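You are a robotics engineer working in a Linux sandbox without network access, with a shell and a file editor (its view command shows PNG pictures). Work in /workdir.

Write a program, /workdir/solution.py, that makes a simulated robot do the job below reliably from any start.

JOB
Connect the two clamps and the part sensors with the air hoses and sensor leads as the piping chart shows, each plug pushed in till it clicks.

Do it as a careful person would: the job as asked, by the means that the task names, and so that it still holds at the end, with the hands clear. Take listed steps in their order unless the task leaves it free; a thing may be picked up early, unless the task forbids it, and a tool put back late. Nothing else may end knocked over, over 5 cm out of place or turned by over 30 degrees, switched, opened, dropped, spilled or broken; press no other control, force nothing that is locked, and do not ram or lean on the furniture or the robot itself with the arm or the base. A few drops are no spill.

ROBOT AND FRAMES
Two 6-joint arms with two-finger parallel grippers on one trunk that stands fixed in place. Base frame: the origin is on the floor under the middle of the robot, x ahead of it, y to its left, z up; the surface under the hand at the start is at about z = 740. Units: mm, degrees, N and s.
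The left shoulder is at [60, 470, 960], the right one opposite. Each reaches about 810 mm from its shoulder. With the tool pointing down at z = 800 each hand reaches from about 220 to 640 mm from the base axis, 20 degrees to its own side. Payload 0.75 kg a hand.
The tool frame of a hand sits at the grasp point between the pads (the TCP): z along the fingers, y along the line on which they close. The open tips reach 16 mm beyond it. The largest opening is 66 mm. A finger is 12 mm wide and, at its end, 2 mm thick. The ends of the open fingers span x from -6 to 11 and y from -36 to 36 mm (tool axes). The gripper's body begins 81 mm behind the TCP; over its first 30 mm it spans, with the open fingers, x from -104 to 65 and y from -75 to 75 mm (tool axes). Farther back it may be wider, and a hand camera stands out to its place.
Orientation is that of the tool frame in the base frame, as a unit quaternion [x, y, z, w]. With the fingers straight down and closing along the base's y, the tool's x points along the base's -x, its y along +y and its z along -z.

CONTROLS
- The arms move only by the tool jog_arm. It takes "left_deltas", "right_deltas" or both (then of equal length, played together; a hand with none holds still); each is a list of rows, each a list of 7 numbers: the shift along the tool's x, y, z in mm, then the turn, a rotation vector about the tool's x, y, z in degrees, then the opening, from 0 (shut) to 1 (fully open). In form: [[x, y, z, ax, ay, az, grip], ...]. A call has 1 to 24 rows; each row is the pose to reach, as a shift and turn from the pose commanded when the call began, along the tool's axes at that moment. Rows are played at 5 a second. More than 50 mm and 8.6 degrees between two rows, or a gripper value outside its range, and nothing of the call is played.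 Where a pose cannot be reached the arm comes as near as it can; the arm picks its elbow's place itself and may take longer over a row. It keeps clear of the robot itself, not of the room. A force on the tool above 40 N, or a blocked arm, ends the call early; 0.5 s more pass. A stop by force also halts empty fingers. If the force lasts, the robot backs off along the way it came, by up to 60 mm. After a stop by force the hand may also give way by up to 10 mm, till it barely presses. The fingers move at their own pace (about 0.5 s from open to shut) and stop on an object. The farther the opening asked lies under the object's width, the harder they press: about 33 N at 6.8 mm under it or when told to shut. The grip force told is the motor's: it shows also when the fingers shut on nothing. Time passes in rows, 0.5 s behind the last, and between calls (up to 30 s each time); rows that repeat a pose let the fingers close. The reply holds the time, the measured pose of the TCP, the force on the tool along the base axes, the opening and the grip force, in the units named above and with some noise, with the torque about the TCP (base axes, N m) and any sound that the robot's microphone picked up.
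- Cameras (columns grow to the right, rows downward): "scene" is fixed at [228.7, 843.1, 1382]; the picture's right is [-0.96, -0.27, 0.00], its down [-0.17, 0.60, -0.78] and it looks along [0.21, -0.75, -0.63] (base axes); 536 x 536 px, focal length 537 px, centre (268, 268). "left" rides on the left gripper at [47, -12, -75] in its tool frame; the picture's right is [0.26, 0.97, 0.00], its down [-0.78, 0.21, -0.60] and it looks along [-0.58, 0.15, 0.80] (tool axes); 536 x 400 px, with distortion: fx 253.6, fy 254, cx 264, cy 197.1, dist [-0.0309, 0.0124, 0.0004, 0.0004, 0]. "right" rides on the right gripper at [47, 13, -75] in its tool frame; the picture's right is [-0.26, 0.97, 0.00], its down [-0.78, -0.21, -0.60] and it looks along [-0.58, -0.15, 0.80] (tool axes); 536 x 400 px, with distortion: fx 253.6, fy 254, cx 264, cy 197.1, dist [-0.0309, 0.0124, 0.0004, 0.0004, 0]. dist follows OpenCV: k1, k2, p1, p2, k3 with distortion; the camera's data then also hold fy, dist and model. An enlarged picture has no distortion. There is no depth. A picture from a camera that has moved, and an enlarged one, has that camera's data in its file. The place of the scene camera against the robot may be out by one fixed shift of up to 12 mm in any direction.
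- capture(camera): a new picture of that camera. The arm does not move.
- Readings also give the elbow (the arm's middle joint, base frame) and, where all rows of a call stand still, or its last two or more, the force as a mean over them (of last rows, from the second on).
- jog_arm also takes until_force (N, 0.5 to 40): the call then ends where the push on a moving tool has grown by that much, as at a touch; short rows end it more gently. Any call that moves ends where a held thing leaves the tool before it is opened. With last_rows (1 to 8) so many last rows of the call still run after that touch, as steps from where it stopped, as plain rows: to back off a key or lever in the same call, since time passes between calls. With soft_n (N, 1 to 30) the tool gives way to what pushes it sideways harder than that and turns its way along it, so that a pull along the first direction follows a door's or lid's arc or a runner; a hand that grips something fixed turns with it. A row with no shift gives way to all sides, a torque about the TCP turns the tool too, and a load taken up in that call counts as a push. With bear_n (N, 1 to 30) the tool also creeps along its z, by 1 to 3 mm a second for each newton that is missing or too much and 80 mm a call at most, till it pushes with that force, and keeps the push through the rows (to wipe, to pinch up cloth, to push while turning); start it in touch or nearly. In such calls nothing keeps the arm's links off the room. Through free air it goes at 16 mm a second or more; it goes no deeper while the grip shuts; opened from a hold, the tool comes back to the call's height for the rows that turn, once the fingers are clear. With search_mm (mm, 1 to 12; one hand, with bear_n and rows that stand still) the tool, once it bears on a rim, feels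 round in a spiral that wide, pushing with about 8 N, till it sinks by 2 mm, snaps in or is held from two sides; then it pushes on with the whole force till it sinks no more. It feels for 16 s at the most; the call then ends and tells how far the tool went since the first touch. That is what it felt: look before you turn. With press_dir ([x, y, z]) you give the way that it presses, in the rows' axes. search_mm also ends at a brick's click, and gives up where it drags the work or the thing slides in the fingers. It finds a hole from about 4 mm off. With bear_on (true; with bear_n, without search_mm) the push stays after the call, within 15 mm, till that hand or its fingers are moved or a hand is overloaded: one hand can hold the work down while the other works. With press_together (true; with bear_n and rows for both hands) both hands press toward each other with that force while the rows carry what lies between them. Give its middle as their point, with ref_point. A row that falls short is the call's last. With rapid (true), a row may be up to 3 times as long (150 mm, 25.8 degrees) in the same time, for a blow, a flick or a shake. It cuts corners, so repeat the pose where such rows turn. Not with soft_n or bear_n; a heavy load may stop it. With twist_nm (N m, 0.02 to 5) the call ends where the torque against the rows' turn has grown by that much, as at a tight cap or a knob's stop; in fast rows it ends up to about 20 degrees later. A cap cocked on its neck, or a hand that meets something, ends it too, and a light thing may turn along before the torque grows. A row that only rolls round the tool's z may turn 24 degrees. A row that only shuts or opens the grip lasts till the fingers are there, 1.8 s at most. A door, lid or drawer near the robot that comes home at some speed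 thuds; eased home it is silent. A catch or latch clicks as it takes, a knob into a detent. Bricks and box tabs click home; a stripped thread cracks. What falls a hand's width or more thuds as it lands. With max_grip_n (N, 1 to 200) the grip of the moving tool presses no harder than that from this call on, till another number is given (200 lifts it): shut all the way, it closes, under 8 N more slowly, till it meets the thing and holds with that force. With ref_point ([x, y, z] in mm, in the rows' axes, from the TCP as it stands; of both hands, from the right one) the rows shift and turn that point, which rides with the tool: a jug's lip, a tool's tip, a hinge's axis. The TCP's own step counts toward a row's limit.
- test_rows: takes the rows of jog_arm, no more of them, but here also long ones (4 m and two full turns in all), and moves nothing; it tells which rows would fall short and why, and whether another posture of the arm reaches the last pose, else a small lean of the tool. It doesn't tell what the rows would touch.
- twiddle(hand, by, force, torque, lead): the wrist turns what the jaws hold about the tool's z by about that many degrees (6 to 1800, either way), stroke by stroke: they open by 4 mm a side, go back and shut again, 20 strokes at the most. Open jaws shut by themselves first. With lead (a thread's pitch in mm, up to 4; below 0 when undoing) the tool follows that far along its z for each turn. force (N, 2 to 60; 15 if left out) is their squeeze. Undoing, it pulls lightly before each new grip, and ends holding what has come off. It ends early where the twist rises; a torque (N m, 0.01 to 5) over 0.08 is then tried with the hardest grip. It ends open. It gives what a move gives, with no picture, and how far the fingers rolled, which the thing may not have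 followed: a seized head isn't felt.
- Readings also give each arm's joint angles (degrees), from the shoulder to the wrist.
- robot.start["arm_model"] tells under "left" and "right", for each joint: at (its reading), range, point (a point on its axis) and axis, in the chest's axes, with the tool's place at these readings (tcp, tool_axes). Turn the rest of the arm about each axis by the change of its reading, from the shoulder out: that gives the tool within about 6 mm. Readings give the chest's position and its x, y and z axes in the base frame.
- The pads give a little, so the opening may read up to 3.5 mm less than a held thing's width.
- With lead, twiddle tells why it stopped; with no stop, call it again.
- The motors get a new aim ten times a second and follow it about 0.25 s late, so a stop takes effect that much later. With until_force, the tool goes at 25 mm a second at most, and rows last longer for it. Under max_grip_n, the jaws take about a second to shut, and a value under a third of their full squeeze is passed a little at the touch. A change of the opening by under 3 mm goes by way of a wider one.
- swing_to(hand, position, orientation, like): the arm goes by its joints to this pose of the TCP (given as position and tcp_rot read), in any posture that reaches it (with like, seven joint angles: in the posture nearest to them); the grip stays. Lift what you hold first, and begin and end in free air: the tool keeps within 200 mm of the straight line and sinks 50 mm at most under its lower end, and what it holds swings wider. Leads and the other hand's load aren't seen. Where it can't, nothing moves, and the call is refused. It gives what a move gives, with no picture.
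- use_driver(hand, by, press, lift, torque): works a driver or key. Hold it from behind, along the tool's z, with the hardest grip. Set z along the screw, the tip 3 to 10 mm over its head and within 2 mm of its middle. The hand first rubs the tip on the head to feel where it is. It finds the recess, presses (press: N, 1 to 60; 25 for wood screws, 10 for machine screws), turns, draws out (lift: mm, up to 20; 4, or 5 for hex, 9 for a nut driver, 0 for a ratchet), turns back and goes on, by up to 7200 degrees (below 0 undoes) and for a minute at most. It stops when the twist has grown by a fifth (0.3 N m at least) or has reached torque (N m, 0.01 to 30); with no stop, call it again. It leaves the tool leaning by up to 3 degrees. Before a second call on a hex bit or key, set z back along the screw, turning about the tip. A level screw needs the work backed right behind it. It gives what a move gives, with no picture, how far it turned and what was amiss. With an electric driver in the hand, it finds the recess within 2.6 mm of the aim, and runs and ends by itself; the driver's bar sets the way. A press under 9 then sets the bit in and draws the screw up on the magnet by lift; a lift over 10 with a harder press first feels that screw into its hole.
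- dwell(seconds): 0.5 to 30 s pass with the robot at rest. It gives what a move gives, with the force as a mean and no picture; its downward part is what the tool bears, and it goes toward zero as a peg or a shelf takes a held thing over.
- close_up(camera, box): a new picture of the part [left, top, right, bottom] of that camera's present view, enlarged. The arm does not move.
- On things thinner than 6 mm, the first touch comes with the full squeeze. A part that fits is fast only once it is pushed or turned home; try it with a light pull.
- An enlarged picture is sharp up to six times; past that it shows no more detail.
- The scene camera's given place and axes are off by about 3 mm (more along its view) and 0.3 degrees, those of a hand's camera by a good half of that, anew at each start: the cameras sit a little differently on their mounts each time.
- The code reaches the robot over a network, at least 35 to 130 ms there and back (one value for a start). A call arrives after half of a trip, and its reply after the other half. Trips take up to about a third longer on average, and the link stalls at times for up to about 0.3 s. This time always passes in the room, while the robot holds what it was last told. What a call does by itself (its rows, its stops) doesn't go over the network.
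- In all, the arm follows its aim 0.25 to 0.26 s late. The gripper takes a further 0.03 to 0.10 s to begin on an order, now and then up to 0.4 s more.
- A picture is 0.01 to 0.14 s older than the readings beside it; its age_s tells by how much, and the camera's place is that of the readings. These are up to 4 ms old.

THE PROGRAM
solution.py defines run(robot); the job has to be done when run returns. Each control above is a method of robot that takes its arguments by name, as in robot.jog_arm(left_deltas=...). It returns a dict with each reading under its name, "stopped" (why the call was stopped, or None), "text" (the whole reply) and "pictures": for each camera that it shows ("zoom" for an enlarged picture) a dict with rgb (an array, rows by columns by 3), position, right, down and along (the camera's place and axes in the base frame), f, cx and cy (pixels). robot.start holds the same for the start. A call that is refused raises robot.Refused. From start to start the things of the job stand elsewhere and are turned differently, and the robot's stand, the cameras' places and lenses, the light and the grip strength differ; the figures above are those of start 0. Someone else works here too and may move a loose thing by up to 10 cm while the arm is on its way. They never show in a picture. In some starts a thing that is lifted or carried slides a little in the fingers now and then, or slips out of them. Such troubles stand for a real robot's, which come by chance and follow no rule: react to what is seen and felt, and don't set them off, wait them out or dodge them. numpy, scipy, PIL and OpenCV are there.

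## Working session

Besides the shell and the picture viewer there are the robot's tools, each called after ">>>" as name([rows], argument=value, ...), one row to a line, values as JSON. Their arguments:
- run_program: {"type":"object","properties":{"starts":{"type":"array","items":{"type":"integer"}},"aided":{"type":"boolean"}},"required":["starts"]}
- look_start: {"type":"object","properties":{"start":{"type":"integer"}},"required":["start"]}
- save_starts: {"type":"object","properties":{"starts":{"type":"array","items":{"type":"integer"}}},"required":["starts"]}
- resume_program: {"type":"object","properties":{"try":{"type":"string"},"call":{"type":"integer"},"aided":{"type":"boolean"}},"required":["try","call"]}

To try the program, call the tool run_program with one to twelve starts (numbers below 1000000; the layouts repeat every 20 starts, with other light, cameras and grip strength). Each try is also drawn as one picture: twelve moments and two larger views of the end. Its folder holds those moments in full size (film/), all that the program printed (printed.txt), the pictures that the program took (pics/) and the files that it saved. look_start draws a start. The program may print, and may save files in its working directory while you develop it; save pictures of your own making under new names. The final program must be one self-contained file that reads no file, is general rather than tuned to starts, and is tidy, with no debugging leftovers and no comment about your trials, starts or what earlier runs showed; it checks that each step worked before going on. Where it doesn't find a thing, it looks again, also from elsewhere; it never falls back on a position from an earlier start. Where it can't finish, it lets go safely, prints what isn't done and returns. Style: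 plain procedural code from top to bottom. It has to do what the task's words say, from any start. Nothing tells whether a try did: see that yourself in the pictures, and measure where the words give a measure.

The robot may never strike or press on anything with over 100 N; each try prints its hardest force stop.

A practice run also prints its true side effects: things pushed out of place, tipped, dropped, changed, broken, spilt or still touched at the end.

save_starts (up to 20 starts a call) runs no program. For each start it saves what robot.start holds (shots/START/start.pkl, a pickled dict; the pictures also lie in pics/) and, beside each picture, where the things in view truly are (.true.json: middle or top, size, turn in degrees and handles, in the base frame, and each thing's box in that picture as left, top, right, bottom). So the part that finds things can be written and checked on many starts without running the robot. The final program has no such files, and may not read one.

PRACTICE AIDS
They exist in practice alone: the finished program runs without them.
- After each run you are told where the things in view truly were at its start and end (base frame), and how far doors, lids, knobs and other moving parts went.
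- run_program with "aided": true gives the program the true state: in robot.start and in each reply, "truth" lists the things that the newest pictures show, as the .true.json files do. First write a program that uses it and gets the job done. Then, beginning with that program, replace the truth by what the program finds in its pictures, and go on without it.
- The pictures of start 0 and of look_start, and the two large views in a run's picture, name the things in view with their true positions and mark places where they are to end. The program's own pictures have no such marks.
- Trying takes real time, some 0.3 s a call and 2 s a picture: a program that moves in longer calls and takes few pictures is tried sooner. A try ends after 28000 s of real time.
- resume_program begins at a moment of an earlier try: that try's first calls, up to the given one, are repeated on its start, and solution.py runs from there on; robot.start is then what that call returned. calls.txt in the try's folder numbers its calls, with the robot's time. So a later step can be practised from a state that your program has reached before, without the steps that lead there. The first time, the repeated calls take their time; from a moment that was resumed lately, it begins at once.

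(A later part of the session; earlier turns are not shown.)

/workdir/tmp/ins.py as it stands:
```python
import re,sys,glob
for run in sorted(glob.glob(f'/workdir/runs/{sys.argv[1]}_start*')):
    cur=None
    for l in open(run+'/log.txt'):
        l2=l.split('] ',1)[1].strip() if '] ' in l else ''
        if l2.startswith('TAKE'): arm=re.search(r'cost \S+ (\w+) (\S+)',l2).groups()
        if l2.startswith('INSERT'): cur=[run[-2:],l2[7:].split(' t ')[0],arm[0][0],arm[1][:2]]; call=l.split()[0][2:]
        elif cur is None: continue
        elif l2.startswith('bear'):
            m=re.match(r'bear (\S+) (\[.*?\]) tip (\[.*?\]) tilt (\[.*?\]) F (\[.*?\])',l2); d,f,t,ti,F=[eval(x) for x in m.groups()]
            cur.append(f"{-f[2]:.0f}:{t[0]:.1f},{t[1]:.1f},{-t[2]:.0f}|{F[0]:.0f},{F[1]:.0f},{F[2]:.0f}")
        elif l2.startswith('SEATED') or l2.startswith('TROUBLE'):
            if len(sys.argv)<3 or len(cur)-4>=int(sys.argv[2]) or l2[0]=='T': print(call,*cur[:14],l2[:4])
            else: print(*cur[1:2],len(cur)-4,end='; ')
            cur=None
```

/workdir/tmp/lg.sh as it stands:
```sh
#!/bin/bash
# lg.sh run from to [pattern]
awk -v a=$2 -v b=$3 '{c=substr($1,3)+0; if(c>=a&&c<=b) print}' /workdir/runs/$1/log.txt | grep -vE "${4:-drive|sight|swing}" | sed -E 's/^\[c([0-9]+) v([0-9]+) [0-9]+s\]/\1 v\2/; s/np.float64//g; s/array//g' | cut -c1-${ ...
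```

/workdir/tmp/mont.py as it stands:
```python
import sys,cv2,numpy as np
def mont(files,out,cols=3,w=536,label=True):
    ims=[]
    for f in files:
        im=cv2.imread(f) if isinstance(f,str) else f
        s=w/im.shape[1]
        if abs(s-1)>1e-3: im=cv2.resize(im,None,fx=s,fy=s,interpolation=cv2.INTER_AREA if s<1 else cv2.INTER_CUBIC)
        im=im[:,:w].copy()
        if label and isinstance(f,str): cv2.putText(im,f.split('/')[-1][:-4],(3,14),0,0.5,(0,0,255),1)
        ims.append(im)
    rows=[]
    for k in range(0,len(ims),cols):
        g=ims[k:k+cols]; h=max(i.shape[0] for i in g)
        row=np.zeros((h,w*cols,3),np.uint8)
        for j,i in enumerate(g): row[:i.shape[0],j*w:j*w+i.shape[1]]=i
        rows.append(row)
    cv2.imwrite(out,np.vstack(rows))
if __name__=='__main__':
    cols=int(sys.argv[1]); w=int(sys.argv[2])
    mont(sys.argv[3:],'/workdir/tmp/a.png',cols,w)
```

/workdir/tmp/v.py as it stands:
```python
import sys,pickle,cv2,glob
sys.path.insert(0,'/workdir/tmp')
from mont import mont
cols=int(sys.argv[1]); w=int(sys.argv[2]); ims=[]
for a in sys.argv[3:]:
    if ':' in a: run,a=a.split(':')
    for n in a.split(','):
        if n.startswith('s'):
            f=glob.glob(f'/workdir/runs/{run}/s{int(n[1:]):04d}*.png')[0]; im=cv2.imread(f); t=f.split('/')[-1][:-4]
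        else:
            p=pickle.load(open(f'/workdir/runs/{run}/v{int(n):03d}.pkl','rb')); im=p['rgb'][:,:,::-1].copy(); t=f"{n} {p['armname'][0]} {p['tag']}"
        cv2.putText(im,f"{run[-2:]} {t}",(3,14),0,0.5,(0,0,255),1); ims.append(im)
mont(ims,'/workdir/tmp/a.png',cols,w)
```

View /workdir/tmp/a.png

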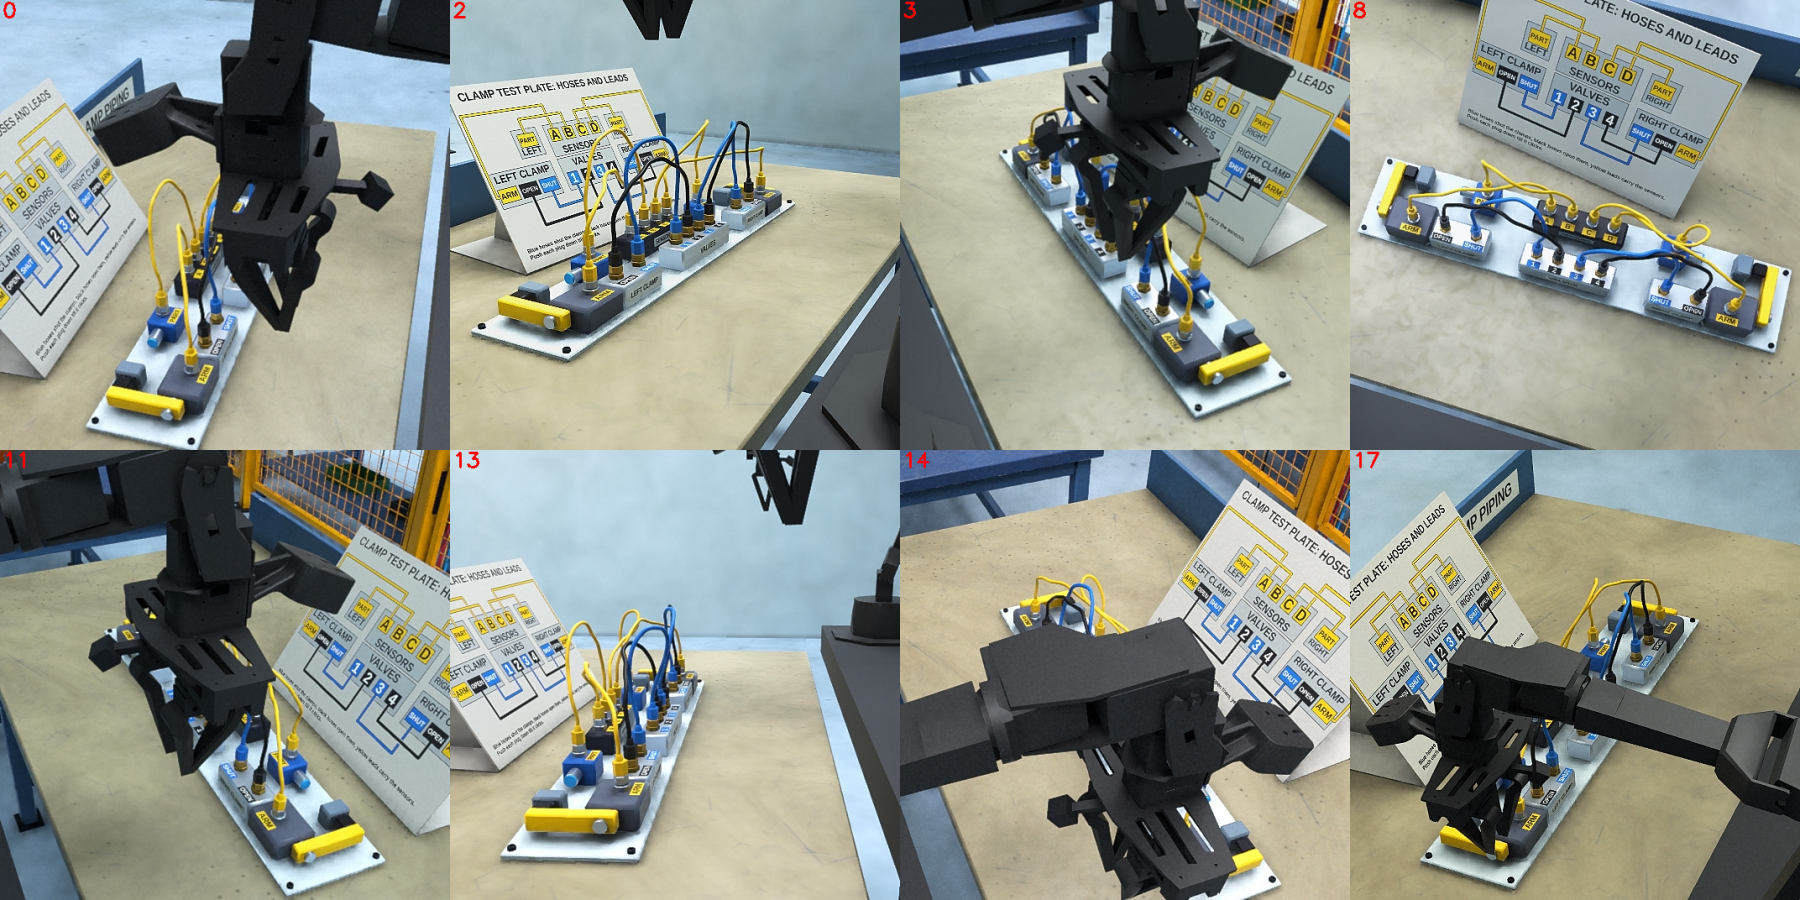

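View /workdir/runs/024_start14/film.png

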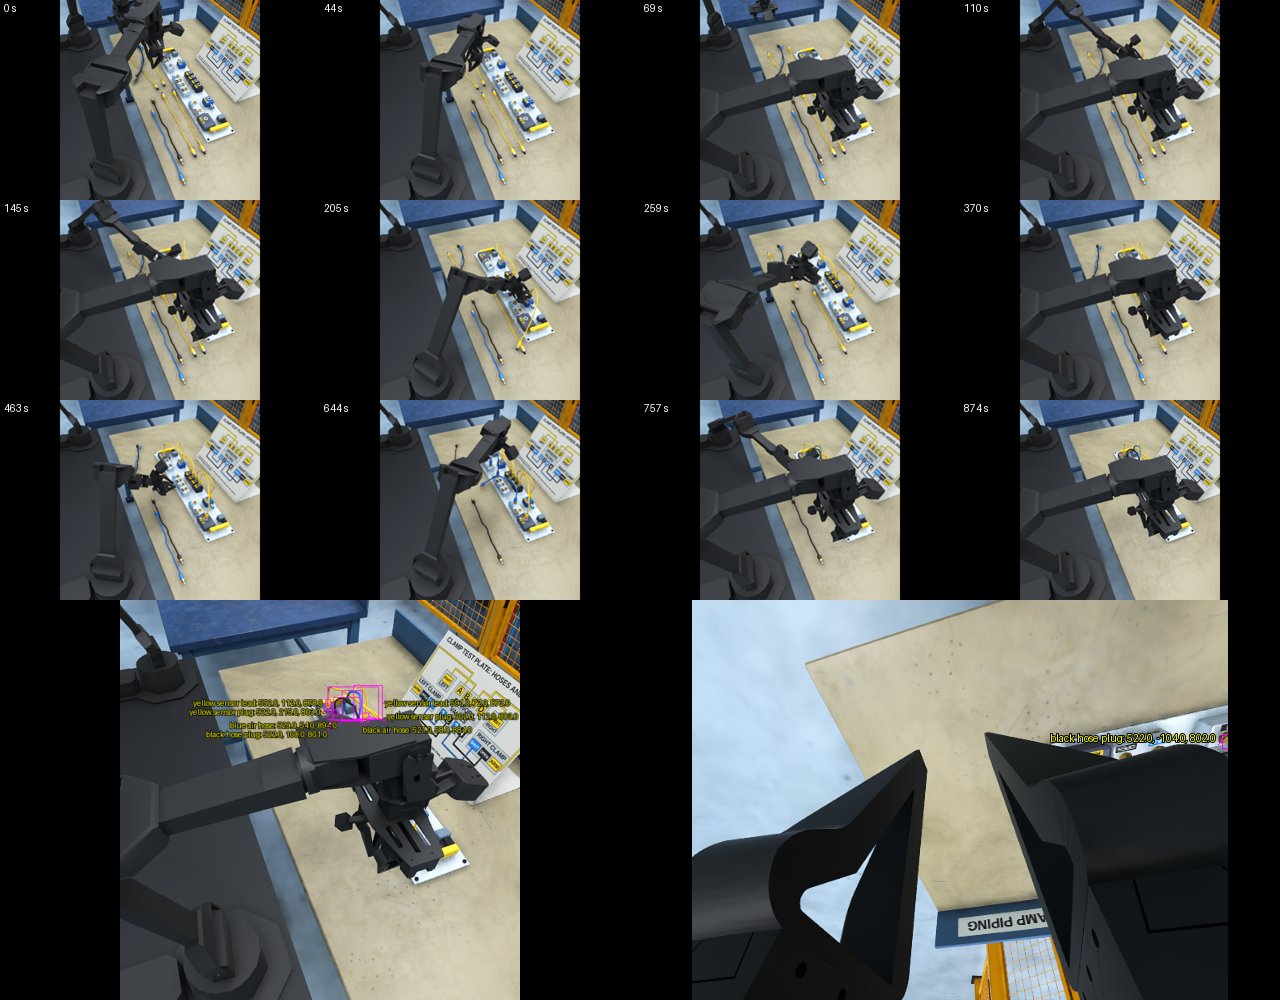

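```bash
cd /workdir && cat runs/024_start14/printed.txt; tail -3 runs/024_start14/calls.txt; ls runs/024_start14/pics | tail -6; python3 tmp/ins.py 024 5 | tail -30
```

```text
All eight lines are connected.
512 870.8 s swing_to
513 874.0 s jog_arm
514 874.1 s close_up
549_zoom.json
549_zoom.png
552_zoom.json
552_zoom.png
565_zoom.json
565_zoom.png
left PART 3; B 3; right PART 3; C 3; left ARM 4; A 4; right ARM 3; 284 t0 D r 56 2:-0.3,3.8,0|-6,-8,6 2:0.2,4.2,0|-2,-2,7 2:0.3,4.2,0|1,8,3 2:0.7,3.7,0|1,6,4 2:-0.1,0.2,3|-5,-6,7 4:0.0,0.6,6|-8,-6,10 10:-0.2,0.1,10|0,1,10 SEAT
left SHUT 3; 369 t0 1 r 50 2:1.6,1.6,0|-4,-10,9 2:1.6,1.8,0|-0,1,6 2:1.4,1.6,0|6,11,2 2:1.5,1.8,0|-0,3,8 2:-0.3,0.1,5|-6,-10,6 4:0.1,0.2,10|-5,-6,11 10:0.5,0.2,14|2,6,12 SEAT
right SHUT 3; 3 4; left OPEN 3; 2 3; 537 t0 right OPEN r 56 2:1.6,0.9,2|-7,-4,8 2:1.7,0.6,1|-4,0,2 2:3.5,-0.7,0|-2,-5,9 2:2.5,0.9,1|-1,-3,0 2:-0.3,-0.2,4|-1,-0,5 4:-0.1,-0.0,10|-4,-0,10 10:-0.2,-0.2,14|2,1,8 SEAT
4 3; 44 11 left PART l 56 2:2.5,-2.3,0|-0,-1,5 2:2.4,-2.6,0|1,-3,5 2:1.9,-2.3,0|4,-4,2 2:1.9,-2.2,0|1,-3,3 2:0.7,-0.3,3|-9,7,6 4:1.2,-0.4,5|-5,3,9 10:1.0,-0.1,10|-0,2,10 SEAT
B 3; right PART 3; C 3; left ARM 3; A 3; D 3; right ARM 3; left SHUT 3; 1 3; right SHUT 3; 3 3; left OPEN 3; 2 3; right OPEN 3; 520 11 4 r 56 2:1.0,1.3,1|-10,-9,9 2:0.8,0.9,1|-8,-6,8 2:0.7,0.6,1|-6,-2,10 2:-0.7,0.2,5|-4,-1,7 4:-0.5,-0.1,10|-11,-8,13 10:0.2,-0.1,14|-6,-3,12 SEAT
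left PART 3; B 4; right PART 3; C 3; left ARM 3; 187 13 A l 56 2:0.3,-2.8,1|0,-3,8 2:0.3,-2.9,0|3,-7,3 2:0.5,-2.9,1|3,-7,3 2:0.7,-2.6,1|2,-7,3 2:0.2,0.3,3|-8,9,7 4:0.7,-0.1,6|-9,11,11 10:1.2,-0.0,10|-1,2,10 SEAT
right ARM 3; D 3; left SHUT 3; 1 3; right SHUT 3; 3 3; left OPEN 3; 2 4; right OPEN 3; 4 3; left PART 3; B 3; right PART 3; C 3; left ARM 3; A 3; right ARM 3; D 3; left SHUT 3; 1 3; right SHUT 3; 3 3; left OPEN 4; 2 3; right OPEN 3; 4 3; left PART 3; B 3; right PART 3; C 3; left ARM 4; A 3; right ARM 3; D 3; left SHUT 3; 1 3; right SHUT 3; 3 3; left OPEN 3; 2 4; right OPEN 3; 4 4; left PART 3; B 3; right PART 3; C 4; left ARM 3; A 3; right ARM 4; D 3; left SHUT 3; 1 3; right SHUT 3; 3 3; left OPEN 3; 2 3; right OPEN 3; 4 3; left PART 3; B 3; right PART 3; C 3; left ARM 3; A 3; right ARM 3; D 3; 299 t3 left SHUT l 68 2:0.8,-0.4,2|-5,7,7 2:0.2,-0.4,2|-4,6,5 2:-0.2,0.1,4|2,-4,4 4:0.3,-0.4,10|-6,7,10 10:-0.0,-0.1,12|2,-4,9 15:0.2,-0.1,14|-6,6,18 SEAT
329 t3 1 l 62 2:-2.1,3.5,11|1,-2,3 4:-2.6,-0.1,22|-4,6,3 10:-0.3,0.1,27|-6,4,12 15:0.1,0.1,27|-16,15,24 15:-1.0,0.3,27|-11,16,23 18:0.8,0.0,27|1,-7,13 21:0.0,1.0,27|-12,16,29 24:-0.4,-0.9,27|5,-11,16 2:0.6,0.1,6|-0,-0,3 4:-1.1,0.8,20|0,1,2 TROU
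1 3; right SHUT 3; 3 3; left OPEN 3; 2 4; 4 3; right OPEN 3; left PART 3; B 3; right PART 3; C 3; left ARM 3; A 3; right ARM 3; D 4; left SHUT 3; 1 3; right SHUT 3; 3 3; left OPEN 3; 2 3; right OPEN 4; 4 3; 
```

```bash
cd /workdir && tmp/lg.sh 024_start3 345 420 'sight|swing|LINES|offer' 230
```

```text
346 v77   drive left [472.0, -38.0, 848.0] len 42 err [-1.9, 1.4, -5.3] dq [-0.03, 0.1, 0.57, -0.09, 0.29, 0.47] q [-63.0, 52.0, 70.0, -99.0, -44.0, 70.0] F [1.2, -3.0, -3.9]
347 v78   held 0.21 [31.8 -0.5 24.6] [62.  -0.4] w 0.6
347 v78   socket 0.61 (([ 1.6, -0.3,  1.3]), 'TIP', ([-3.1,  0.9,  9.8]))
348 v78   drive left [473.0, -39.0, 841.0] len 4 err [0.3, -0.4, -1.8] dq [0.03, 0.28, -0.37, -0.47, 0.04, 0.57] q [-63.0, 54.0, 67.0, -100.0, -45.0, 74.0] F [-3.9, 7.4, 1.9]
349 v78    inch 5 tip [-0.1, 0.0, 3.8] tilt [-0.3, 0.1] F [-3.4, 3.9, 2.4]
350 v79   held 0.24 [31.8 -0.5 24.6] [62.  -0.4] w 0.6
350 v79   socket 0.61 (([ 1.6, -0.4,  1.6]), 'TIP', ([-0.1,  0.1,  3.5]))
351 v79    inch 3 tip [0.2, -0.3, 3.7] tilt [-0.2, 0.0] F [-2.9, 3.7, 2.6]
352 v79    inch 2 tip [-0.0, -0.3, 1.9] tilt [-0.2, 0.0] F [-2.7, 5.0, 3.3]
353 v79    bear 5 [0.0, 0.0, -1.5] tip [0.6, 0.1, -5.5] tilt [0.1, 0.2] F [-0.1, -0.3, 2.6]
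354 v79    bear 13.0 [-0.5, -0.1, -4.0] tip [-1.1, 0.8, -19.5] tilt [-0.3, 0.3] F [0.5, 1.3, 2.2]
355 v79    bear 22.5 [0.4, -0.7, -10.0] tip [-1.7, 0.8, -26.9] tilt [0.2, 0.6] F [-5.3, 7.7, 12.7]
356 v79    bear 29.9 [1.8, -1.4, -15.0] tip [-1.2, 0.6, -26.9] tilt [0.5, 0.5] F [-11.1, 11.0, 23.0]
357 v79    bear 29.9 [2.8, -1.8, -15.0] tip [-1.7, 0.5, -27.1] tilt [-1.6, 0.5] F [-10.3, 12.7, 21.2]
358 v79    bear 30.1 [4.1, -2.2, -18.0] tip [0.3, 0.3, -26.8] tilt [2.5, -0.1] F [0.1, -5.7, 12.9]
359 v79    bear 29.8 [3.9, -2.5, -21.0] tip [-0.2, 1.4, -27.0] tilt [0.7, 2.5] F [-9.9, 13.1, 26.7]
360 v79    bear 30.0 [4.1, -3.6, -24.0] tip [-0.8, -0.7, -26.9] tilt [0.1, -1.9] F [1.2, -7.6, 17.9]
362 v79   drive left [472.0, -39.0, 849.0] len 42 err [-1.3, 1.3, -3.2] dq [-0.01, -0.03, 0.68, 0.54, 0.21, -0.43] q [-63.0, 51.0, 71.0, -97.0, -43.0, 69.0] F [2.3, -6.3, -3.8]
363 v80   held 0.25 [31.8 -0.5 24.6] [62.  -0.4] w 0.7
363 v80   socket 0.62 (([ 1.6, -0. ,  1.4]), 'TIP', ([-2.4,  0.5, 12. ]))
364 v80   drive left [473.0, -39.0, 841.0] len 5 err [0.1, 0.3, -0.1] dq [-0.02, 0.05, 0.07, 0.38, -0.15, -0.29] q [-63.0, 53.0, 70.0, -98.0, -44.0, 72.0] F [-3.4, 7.3, 1.9]
365 v80    inch 5 tip [0.1, 0.7, 4.8] tilt [0.1, 0.2] F [-4.4, 5.9, 2.9]
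366 v81   held 0.23 [31.8 -0.5 24.6] [62.  -0.4] w 0.7
366 v81   socket 0.57 (([ 1.3, -0.3,  1.5]), 'TIP', ([0.4, 1. , 4.7]))
367 v81    inch 3 tip [0.6, -0.4, 3.6] tilt [-0.5, -0.4] F [-3.6, 8.5, 2.9]
368 v81    inch 2 tip [0.3, -0.3, 2.7] tilt [-0.7, -0.2] F [-1.8, 4.5, 2.8]
369 v81    bear 5 [-0.0, 0.0, -1.5] tip [0.4, -0.4, -5.6] tilt [-0.1, 0.1] F [0.8, -1.0, 2.0]
370 v81    bear 13.0 [-0.4, 0.3, -4.0] tip [-1.8, 3.8, -22.9] tilt [-0.8, 0.8] F [0.2, -0.6, 1.8]
371 v81    bear 25.9 [1.1, -2.7, -10.0] tip [-1.2, 2.9, -24.6] tilt [0.3, 0.5] F [-10.8, 17.0, 18.0]
372 v81    bear 27.6 [2.1, -5.0, -15.0] tip [-1.1, 2.5, -24.7] tilt [0.1, 0.1] F [-14.8, 20.8, 23.9]
373 v81   reply jog_arm stopped in row 3 (left hand): the force on the tool passed its limit at 40 N (the readings are from after the stop); the commanded pose is now the measured one | heard None []
376 v81   drive left [471.0, -39.0, 849.0] len 41 err [-1.4, 2.9, -4.3] dq [0.0, -0.03, 0.67, -0.22, -0.06, 0.24] q [-64.0, 53.0, 67.0, -103.0, -47.0, 75.0] F [0.4, -1.6, -2.8]
377 v82   held 0.23 [31.8 -0.5 24.6] [62.  -0.4] w 0.6
377 v82   socket 0.71 (([ 1.7, -0.1,  1.1]), 'TIP', ([-4. ,  3.4, 11. ]))
378 v82   drive left [473.0, -39.0, 841.0] len 5 err [0.0, -0.3, 0.5] dq [0.02, -0.07, 0.08, 0.13, 0.16, -0.0] q [-64.0, 54.0, 66.0, -101.0, -47.0, 74.0] F [-2.9, 5.1, 2.4]
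379 v82    inch 5 tip [0.5, -0.6, 6.7] tilt [0.1, -0.1] F [-3.2, 5.1, 3.4]
380 v83   held 0.24 [31.8 -0.5 24.6] [62.  -0.4] w 0.6
380 v83   socket 0.58 (([ 1.7, -0.3,  1.4]), 'TIP', ([ 0.5, -0.4,  6.3]))
381 v83    inch 3 tip [0.8, -0.5, 5.1] tilt [0.2, -0.3] F [-2.5, 4.2, 3.8]
382 v83    inch 2 tip [0.1, -1.0, 2.7] tilt [-0.2, -0.2] F [-0.8, 0.4, 1.3]
383 v83    inch 1.5 tip [0.1, -0.2, 1.5] tilt [-0.4, 0.2] F [-1.2, -0.1, 0.0]
384 v83    bear 5 [-0.0, 0.0, -1.5] tip [-1.4, 5.1, -12.1] tilt [-0.4, 0.8] F [0.3, -1.3, 1.9]
385 v83    bear 15.1 [1.1, -4.0, -4.0] tip [-9.2, -4.9, -23.3] tilt [-0.5, 0.2] F [-1.1, 2.0, 2.0]
386 v83    bear 26.3 [6.0, -0.2, -10.0] tip [-7.8, -5.2, -24.3] tilt [0.4, 0.6] F [-10.7, -0.6, 16.0]
387 v83    bear 27.3 [6.0, 4.0, -15.0] tip [-8.0, -4.8, -24.1] tilt [0.1, 0.6] F [-6.1, -8.3, 12.3]
388 v83    bear 27.1 [6.0, 6.0, -15.0] tip [-8.4, -4.9, -24.2] tilt [-1.6, 0.7] F [-16.0, 3.7, 22.9]
389 v83    bear 27.2 [6.0, 6.0, -18.0] tip [-6.6, -4.4, -24.2] tilt [2.4, 0.7] F [-5.8, -11.5, 15.7]
390 v83    bear 27.2 [6.0, 6.0, -21.0] tip [-7.5, -3.5, -24.3] tilt [0.2, 3.1] F [-18.2, 8.6, 30.2]
391 v83    bear 27.3 [6.0, 6.0, -24.0] tip [-7.6, -4.7, -24.3] tilt [0.4, -1.3] F [-4.9, -13.2, 22.0]
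393 v83   drive left [465.0, -41.0, 848.0] len 39 err [-2.3, 3.2, -6.4] dq [-0.06, 0.11, 0.66, -0.54, -0.06, 0.41] q [-63.0, 50.0, 75.0, -93.0, -39.0, 68.0] F [2.7, -5.9, -4.5]
393 v83 TROUBLE Trouble('the plug does not click in')
396 v83   drive left [393.0, -27.0, 878.0] len 79 err [0.8, 4.3, -5.7] dq [0.25, 0.19, 0.37, -0.78, 0.04, 0.3] q [-69.0, 40.0, 88.0, -95.0, -45.0, 65.0] F [3.5, -5.8, -4.6]
397 v83   reply jog_arm None | heard thud []
399 v83   drive left [410.0, 301.0, 1000.0] len 348 err [0.9, 1.8, -0.4] dq [0.09, 0.03, 0.04, 0.42, -0.07, 0.19] q [-26.0, 7.0, 93.0, 0.0, 80.0, 64.0] F [-4.6, 2.0, -2.2]
401 v84   drive left [290.0, 221.0, 1000.0] len 146 err [-0.5, -0.5, 0.3] dq [-0.23, -0.16, 0.22, 0.27, -0.21, -0.16] q [-69.0, -1.0, 112.0, 39.0, 79.0, 71.0] F [1.0, -5.2, 0.2]
402 v85      0  0.38 - [-238, 244, 38] [-0.58, 0.53, -0.61] w 16.9 mate 2
402 v85      1  0.37 - [-263, -52, 11] [-0.43, 0.25, -0.87] w 7.3 to [-255, -300, 42]
402 v85      2 left SHUT 1.0 - [-40, 157, 52] [-0.0, -0.0, -1.0] w 16.9 mate 0
403 v85   drive left [240.0, 98.0, 1000.0] len 132 err [-0.3, -1.1, -0.1] dq [-0.09, 0.13, -0.17, 0.04, -0.03, 0.23] q [-80.0, 18.0, 86.0, 35.0, 91.0, 66.0] F [0.1, 6.2, -1.5]
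404 v86      0  0.6 S [-238, 237, 11] [-0.6, 0.45, -0.66] w 24.8 mate 2
404 v86      1  0.37 - [-263, -52, 11] [-0.43, 0.25, -0.87] w 7.2 to [-256, -300, 42]
404 v86      2 left SHUT 1.0 - [-40, 157, 52] [-0.0, -0.0, -1.0] w 24.8 mate 0
404 v86 TAKE 1 [-238, 237, 11] [-0.6, 0.45, -0.66] cost 1.4 left 56.0 [-0.59, 0.31, 0.75] t 645.0
407 v86   drive left [282.0, 131.0, 818.0] len 190 err [1.5, 0.5, 0.8] dq [0.19, 0.07, -0.35, -0.02, 0.52, 0.26] q [-60.0, 22.0, 110.0, 11.0, 44.0, -34.0] F [0.4, -1.3, 2.2]
408 v87   near (([ 0.5, -2.3,  2. ]), 6) 0.2s
408 v87   room 11.0
409 v87   drive left [284.0, 132.0, 794.0] len 24 err [-0.3, -0.2, -0.7] dq [-0.09, 0.21, -0.22, -0.0, 0.31, 0.02] q [-61.0, 23.0, 115.0, 17.0, 33.0, -42.0] F [0.9, -0.5, 2.0]
410 v87   drive left [288.0, 131.0, 777.0] len 17 err [-0.2, -0.2, 0.6] dq [0.04, -0.2, 0.25, -0.08, -0.4, 0.0] q [-60.0, 26.0, 115.0, 17.0, 30.0, -43.0] F [-1.9, 3.4, 1.7]
412 v87   drive left [288.0, 130.0, 817.0] len 40 err [-1.4, -0.1, -0.9] dq [-0.01, -0.07, 0.36, -0.4, -0.55, 0.17] q [-60.0, 20.0, 115.0, 14.0, 36.0, -40.0] F [-0.8, 0.0, -3.9]
413 v88   held 0.86 [29.   0.3 27.7] [56.4  0.5] w 16.6
414 v88   drive left [471.0, -39.0, 845.0] len 252 err [-1.1, -1.4, 0.9] dq [-0.1, -0.14, 0.12, 0.06, -0.26, -0.4] q [-63.0, 53.0, 64.0, 68.0, 46.0, -98.0] F [-4.3, 7.7, 1.7]
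414 v88 INSERT 1 t 663.8
415 v89   held 0.79 [29.1  0.3 27.3] [56.9  0.5] w 16.6
415 v89   socket 0.75 (([ 1.3, -0.5,  0.7]), 'TIP', ([-2.9, -1.1, 13.3]))
416 v89   drive left [473.0, -40.0, 840.0] len 6 err [0.6, -2.2, 1.2] dq [-0.04, 0.22, -0.58, 0.02, -0.01, 0.09] q [-63.0, 54.0, 64.0, 70.0, 46.0, -99.0] F [-4.5, 7.9, 1.5]
417 v89    inch 5 tip [-0.0, -0.7, 5.7] tilt [-0.4, -0.0] F [-3.6, 4.9, 2.5]
418 v90   held 0.8 [29.1  0.2 27.2] [57.1  0.5] w 16.6
418 v90   socket 0.75 (([ 1.4, -0.7,  0.7]), 'TIP', ([-0.3, -0.6,  5.7]))
419 v90    inch 3 tip [1.0, 0.2, 3.9] tilt [-0.5, 0.2] F [-2.5, 3.0, 2.3]
420 v90    inch 2 tip [-0.4, 0.4, 0.3] tilt [-1.1, 0.0] F [-3.2, 7.2, 2.1]
```

```bash
cd /workdir && tmp/lg.sh 024_start3 312 345 'sight|swing|offer' 230; python3 tmp/v.py 4 420 024_start3:73,74,75,76,77,78,80,s394
```

```text
312 v71 SEATED left SHUT t 527.0
314 v71   drive left [392.0, 61.0, 849.0] len 84 err [0.5, -0.6, 0.6] dq [0.06, -0.07, -0.04, 0.11, -0.17, 0.26] q [-70.0, 41.0, 99.0, 90.0, 62.0, -136.0] F [1.9, -5.4, -5.0]
315 v71   drive left [356.0, 272.0, 1000.0] len 263 err [-2.0, 0.8, 1.0] dq [-0.25, -0.14, -0.01, 0.31, 0.6, -0.37] q [-34.0, 0.0, 101.0, 0.0, 79.0, 26.0] F [4.3, -3.2, 0.1]
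317 v72   drive left [296.0, 192.0, 1000.0] len 99 err [0.4, 0.5, -2.2] dq [0.2, 0.19, 0.11, -0.22, -0.18, 0.32] q [-69.0, 4.0, 105.0, 38.0, 80.0, 72.0] F [1.7, 0.0, 1.7]
318 v73 LINES blue [72, 73] 1.1s
318 v73      0  0.68 S [-79, 397, 14] [-0.36, 0.72, -0.6] w 25.9 mate 1
318 v73      1 left SHUT 1.0 - [-40, 157, 52] [-0.0, -0.0, -1.0] w 25.9 mate 0
318 v73 TAKE 1 [-79, 397, 14] [-0.36, 0.72, -0.6] cost 2.0 left 62.0 [-0.27, 0.53, 0.8] t 539.0
320 v73   drive left [438.0, 295.0, 819.0] len 250 err [0.3, -0.4, 0.8] dq [-0.06, -0.1, -0.02, 0.06, -0.02, -0.11] q [-22.0, 22.0, 109.0, -8.0, 42.0, 47.0] F [-0.1, 0.5, 2.0]
321 v74   near (([ 0.4, -2.2,  1.3]), 12) 0.2s
321 v74   room 23.0
322 v74   drive left [435.0, 295.0, 795.0] len 25 err [0.5, 1.3, -0.4] dq [0.15, 0.06, -0.03, 0.24, -0.02, -0.01] q [-19.0, 23.0, 118.0, -28.0, 27.0, 72.0] F [0.1, -1.3, 2.3]
323 v74   drive left [438.0, 290.0, 778.0] len 18 err [2.0, -0.9, 0.6] dq [-0.13, 0.07, -0.3, 0.37, -0.16, -0.27] q [-20.0, 26.0, 117.0, -30.0, 25.0, 74.0] F [-5.0, 1.7, 2.9]
325 v74   drive left [441.0, 288.0, 819.0] len 40 err [2.1, -1.5, 1.5] dq [-0.02, 0.04, -0.36, -0.31, 0.02, 0.05] q [-20.0, 20.0, 116.0, -25.0, 30.0, 67.0] F [1.1, -0.2, -3.7]
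326 v75   held 0.86 [31.8 -0.5 24.6] [62.  -0.4] w 15.9
329 v75   drive left [472.0, -39.0, 845.0] len 327 err [-1.3, -0.7, 0.5] dq [-0.19, 0.03, -0.16, -0.21, -0.33, 0.39] q [-64.0, 54.0, 67.0, -102.0, -47.0, 74.0] F [-4.0, 7.6, 2.6]
329 v75 INSERT 1 t 557.8
330 v76   held 0.22 [31.8 -0.5 24.6] [62.  -0.4] w 0.7
330 v76   socket 0.62 (([ 2.3, -0.3,  1. ]), 'TIP', ([-3.5, -0.2, 12.5]))
331 v76   drive left [474.0, -39.0, 841.0] len 6 err [-0.7, -0.2, 0.9] dq [-0.08, -0.13, 0.12, 0.08, -0.07, 0.12] q [-64.0, 54.0, 66.0, -101.0, -47.0, 74.0] F [-4.3, 6.9, 3.4]
332 v76    inch 5 tip [-0.5, 0.4, 5.1] tilt [0.1, 0.2] F [-4.5, 7.3, 2.8]
333 v77   held 0.23 [31.8 -0.5 24.6] [62.  -0.4] w 0.6
333 v77   socket 0.61 (([ 1.3, -0.4,  1.5]), 'TIP', ([0.5, 0.5, 4.6]))
334 v77    inch 3 tip [0.2, -2.1, 5.2] tilt [0.1, -0.7] F [-2.7, 4.4, 2.3]
335 v77    inch 2 tip [1.1, 0.1, 2.0] tilt [-0.3, 0.4] F [-3.3, 7.4, 3.2]
336 v77    inch 1.5 tip [0.5, -0.3, 1.7] tilt [-0.8, 0.2] F [-3.6, 7.7, 2.6]
337 v77    bear 5 [-0.0, 0.0, -1.5] tip [-2.1, 3.5, -11.0] tilt [-0.2, 0.8] F [0.7, -1.8, 3.0]
338 v77    bear 14.0 [1.7, -2.8, -4.0] tip [-2.6, -0.1, -21.9] tilt [-0.6, 0.4] F [-3.5, 6.3, 2.9]
339 v77    bear 24.9 [3.8, -2.7, -10.0] tip [-0.3, 0.1, -27.1] tilt [0.2, 0.3] F [-6.5, 4.3, 12.2]
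340 v77    bear 30.1 [4.0, -2.8, -15.0] tip [0.1, 0.1, -27.2] tilt [0.5, 0.2] F [-15.8, 14.9, 23.6]
341 v77    bear 30.2 [4.0, -2.9, -15.0] tip [-1.0, 0.3, -27.1] tilt [-1.4, 0.4] F [-11.4, 15.7, 23.2]
342 v77    bear 30.1 [4.7, -3.1, -18.0] tip [0.8, 0.0, -26.9] tilt [2.3, -0.2] F [1.2, -7.3, 13.2]
343 v77    bear 29.9 [4.1, -3.2, -21.0] tip [0.0, 1.0, -27.0] tilt [0.3, 2.2] F [-12.3, 16.1, 29.3]
344 v77    bear 30.0 [4.1, -4.0, -24.0] tip [-0.4, -0.9, -26.7] tilt [-0.1, -2.5] F [4.7, -10.7, 16.3]
```

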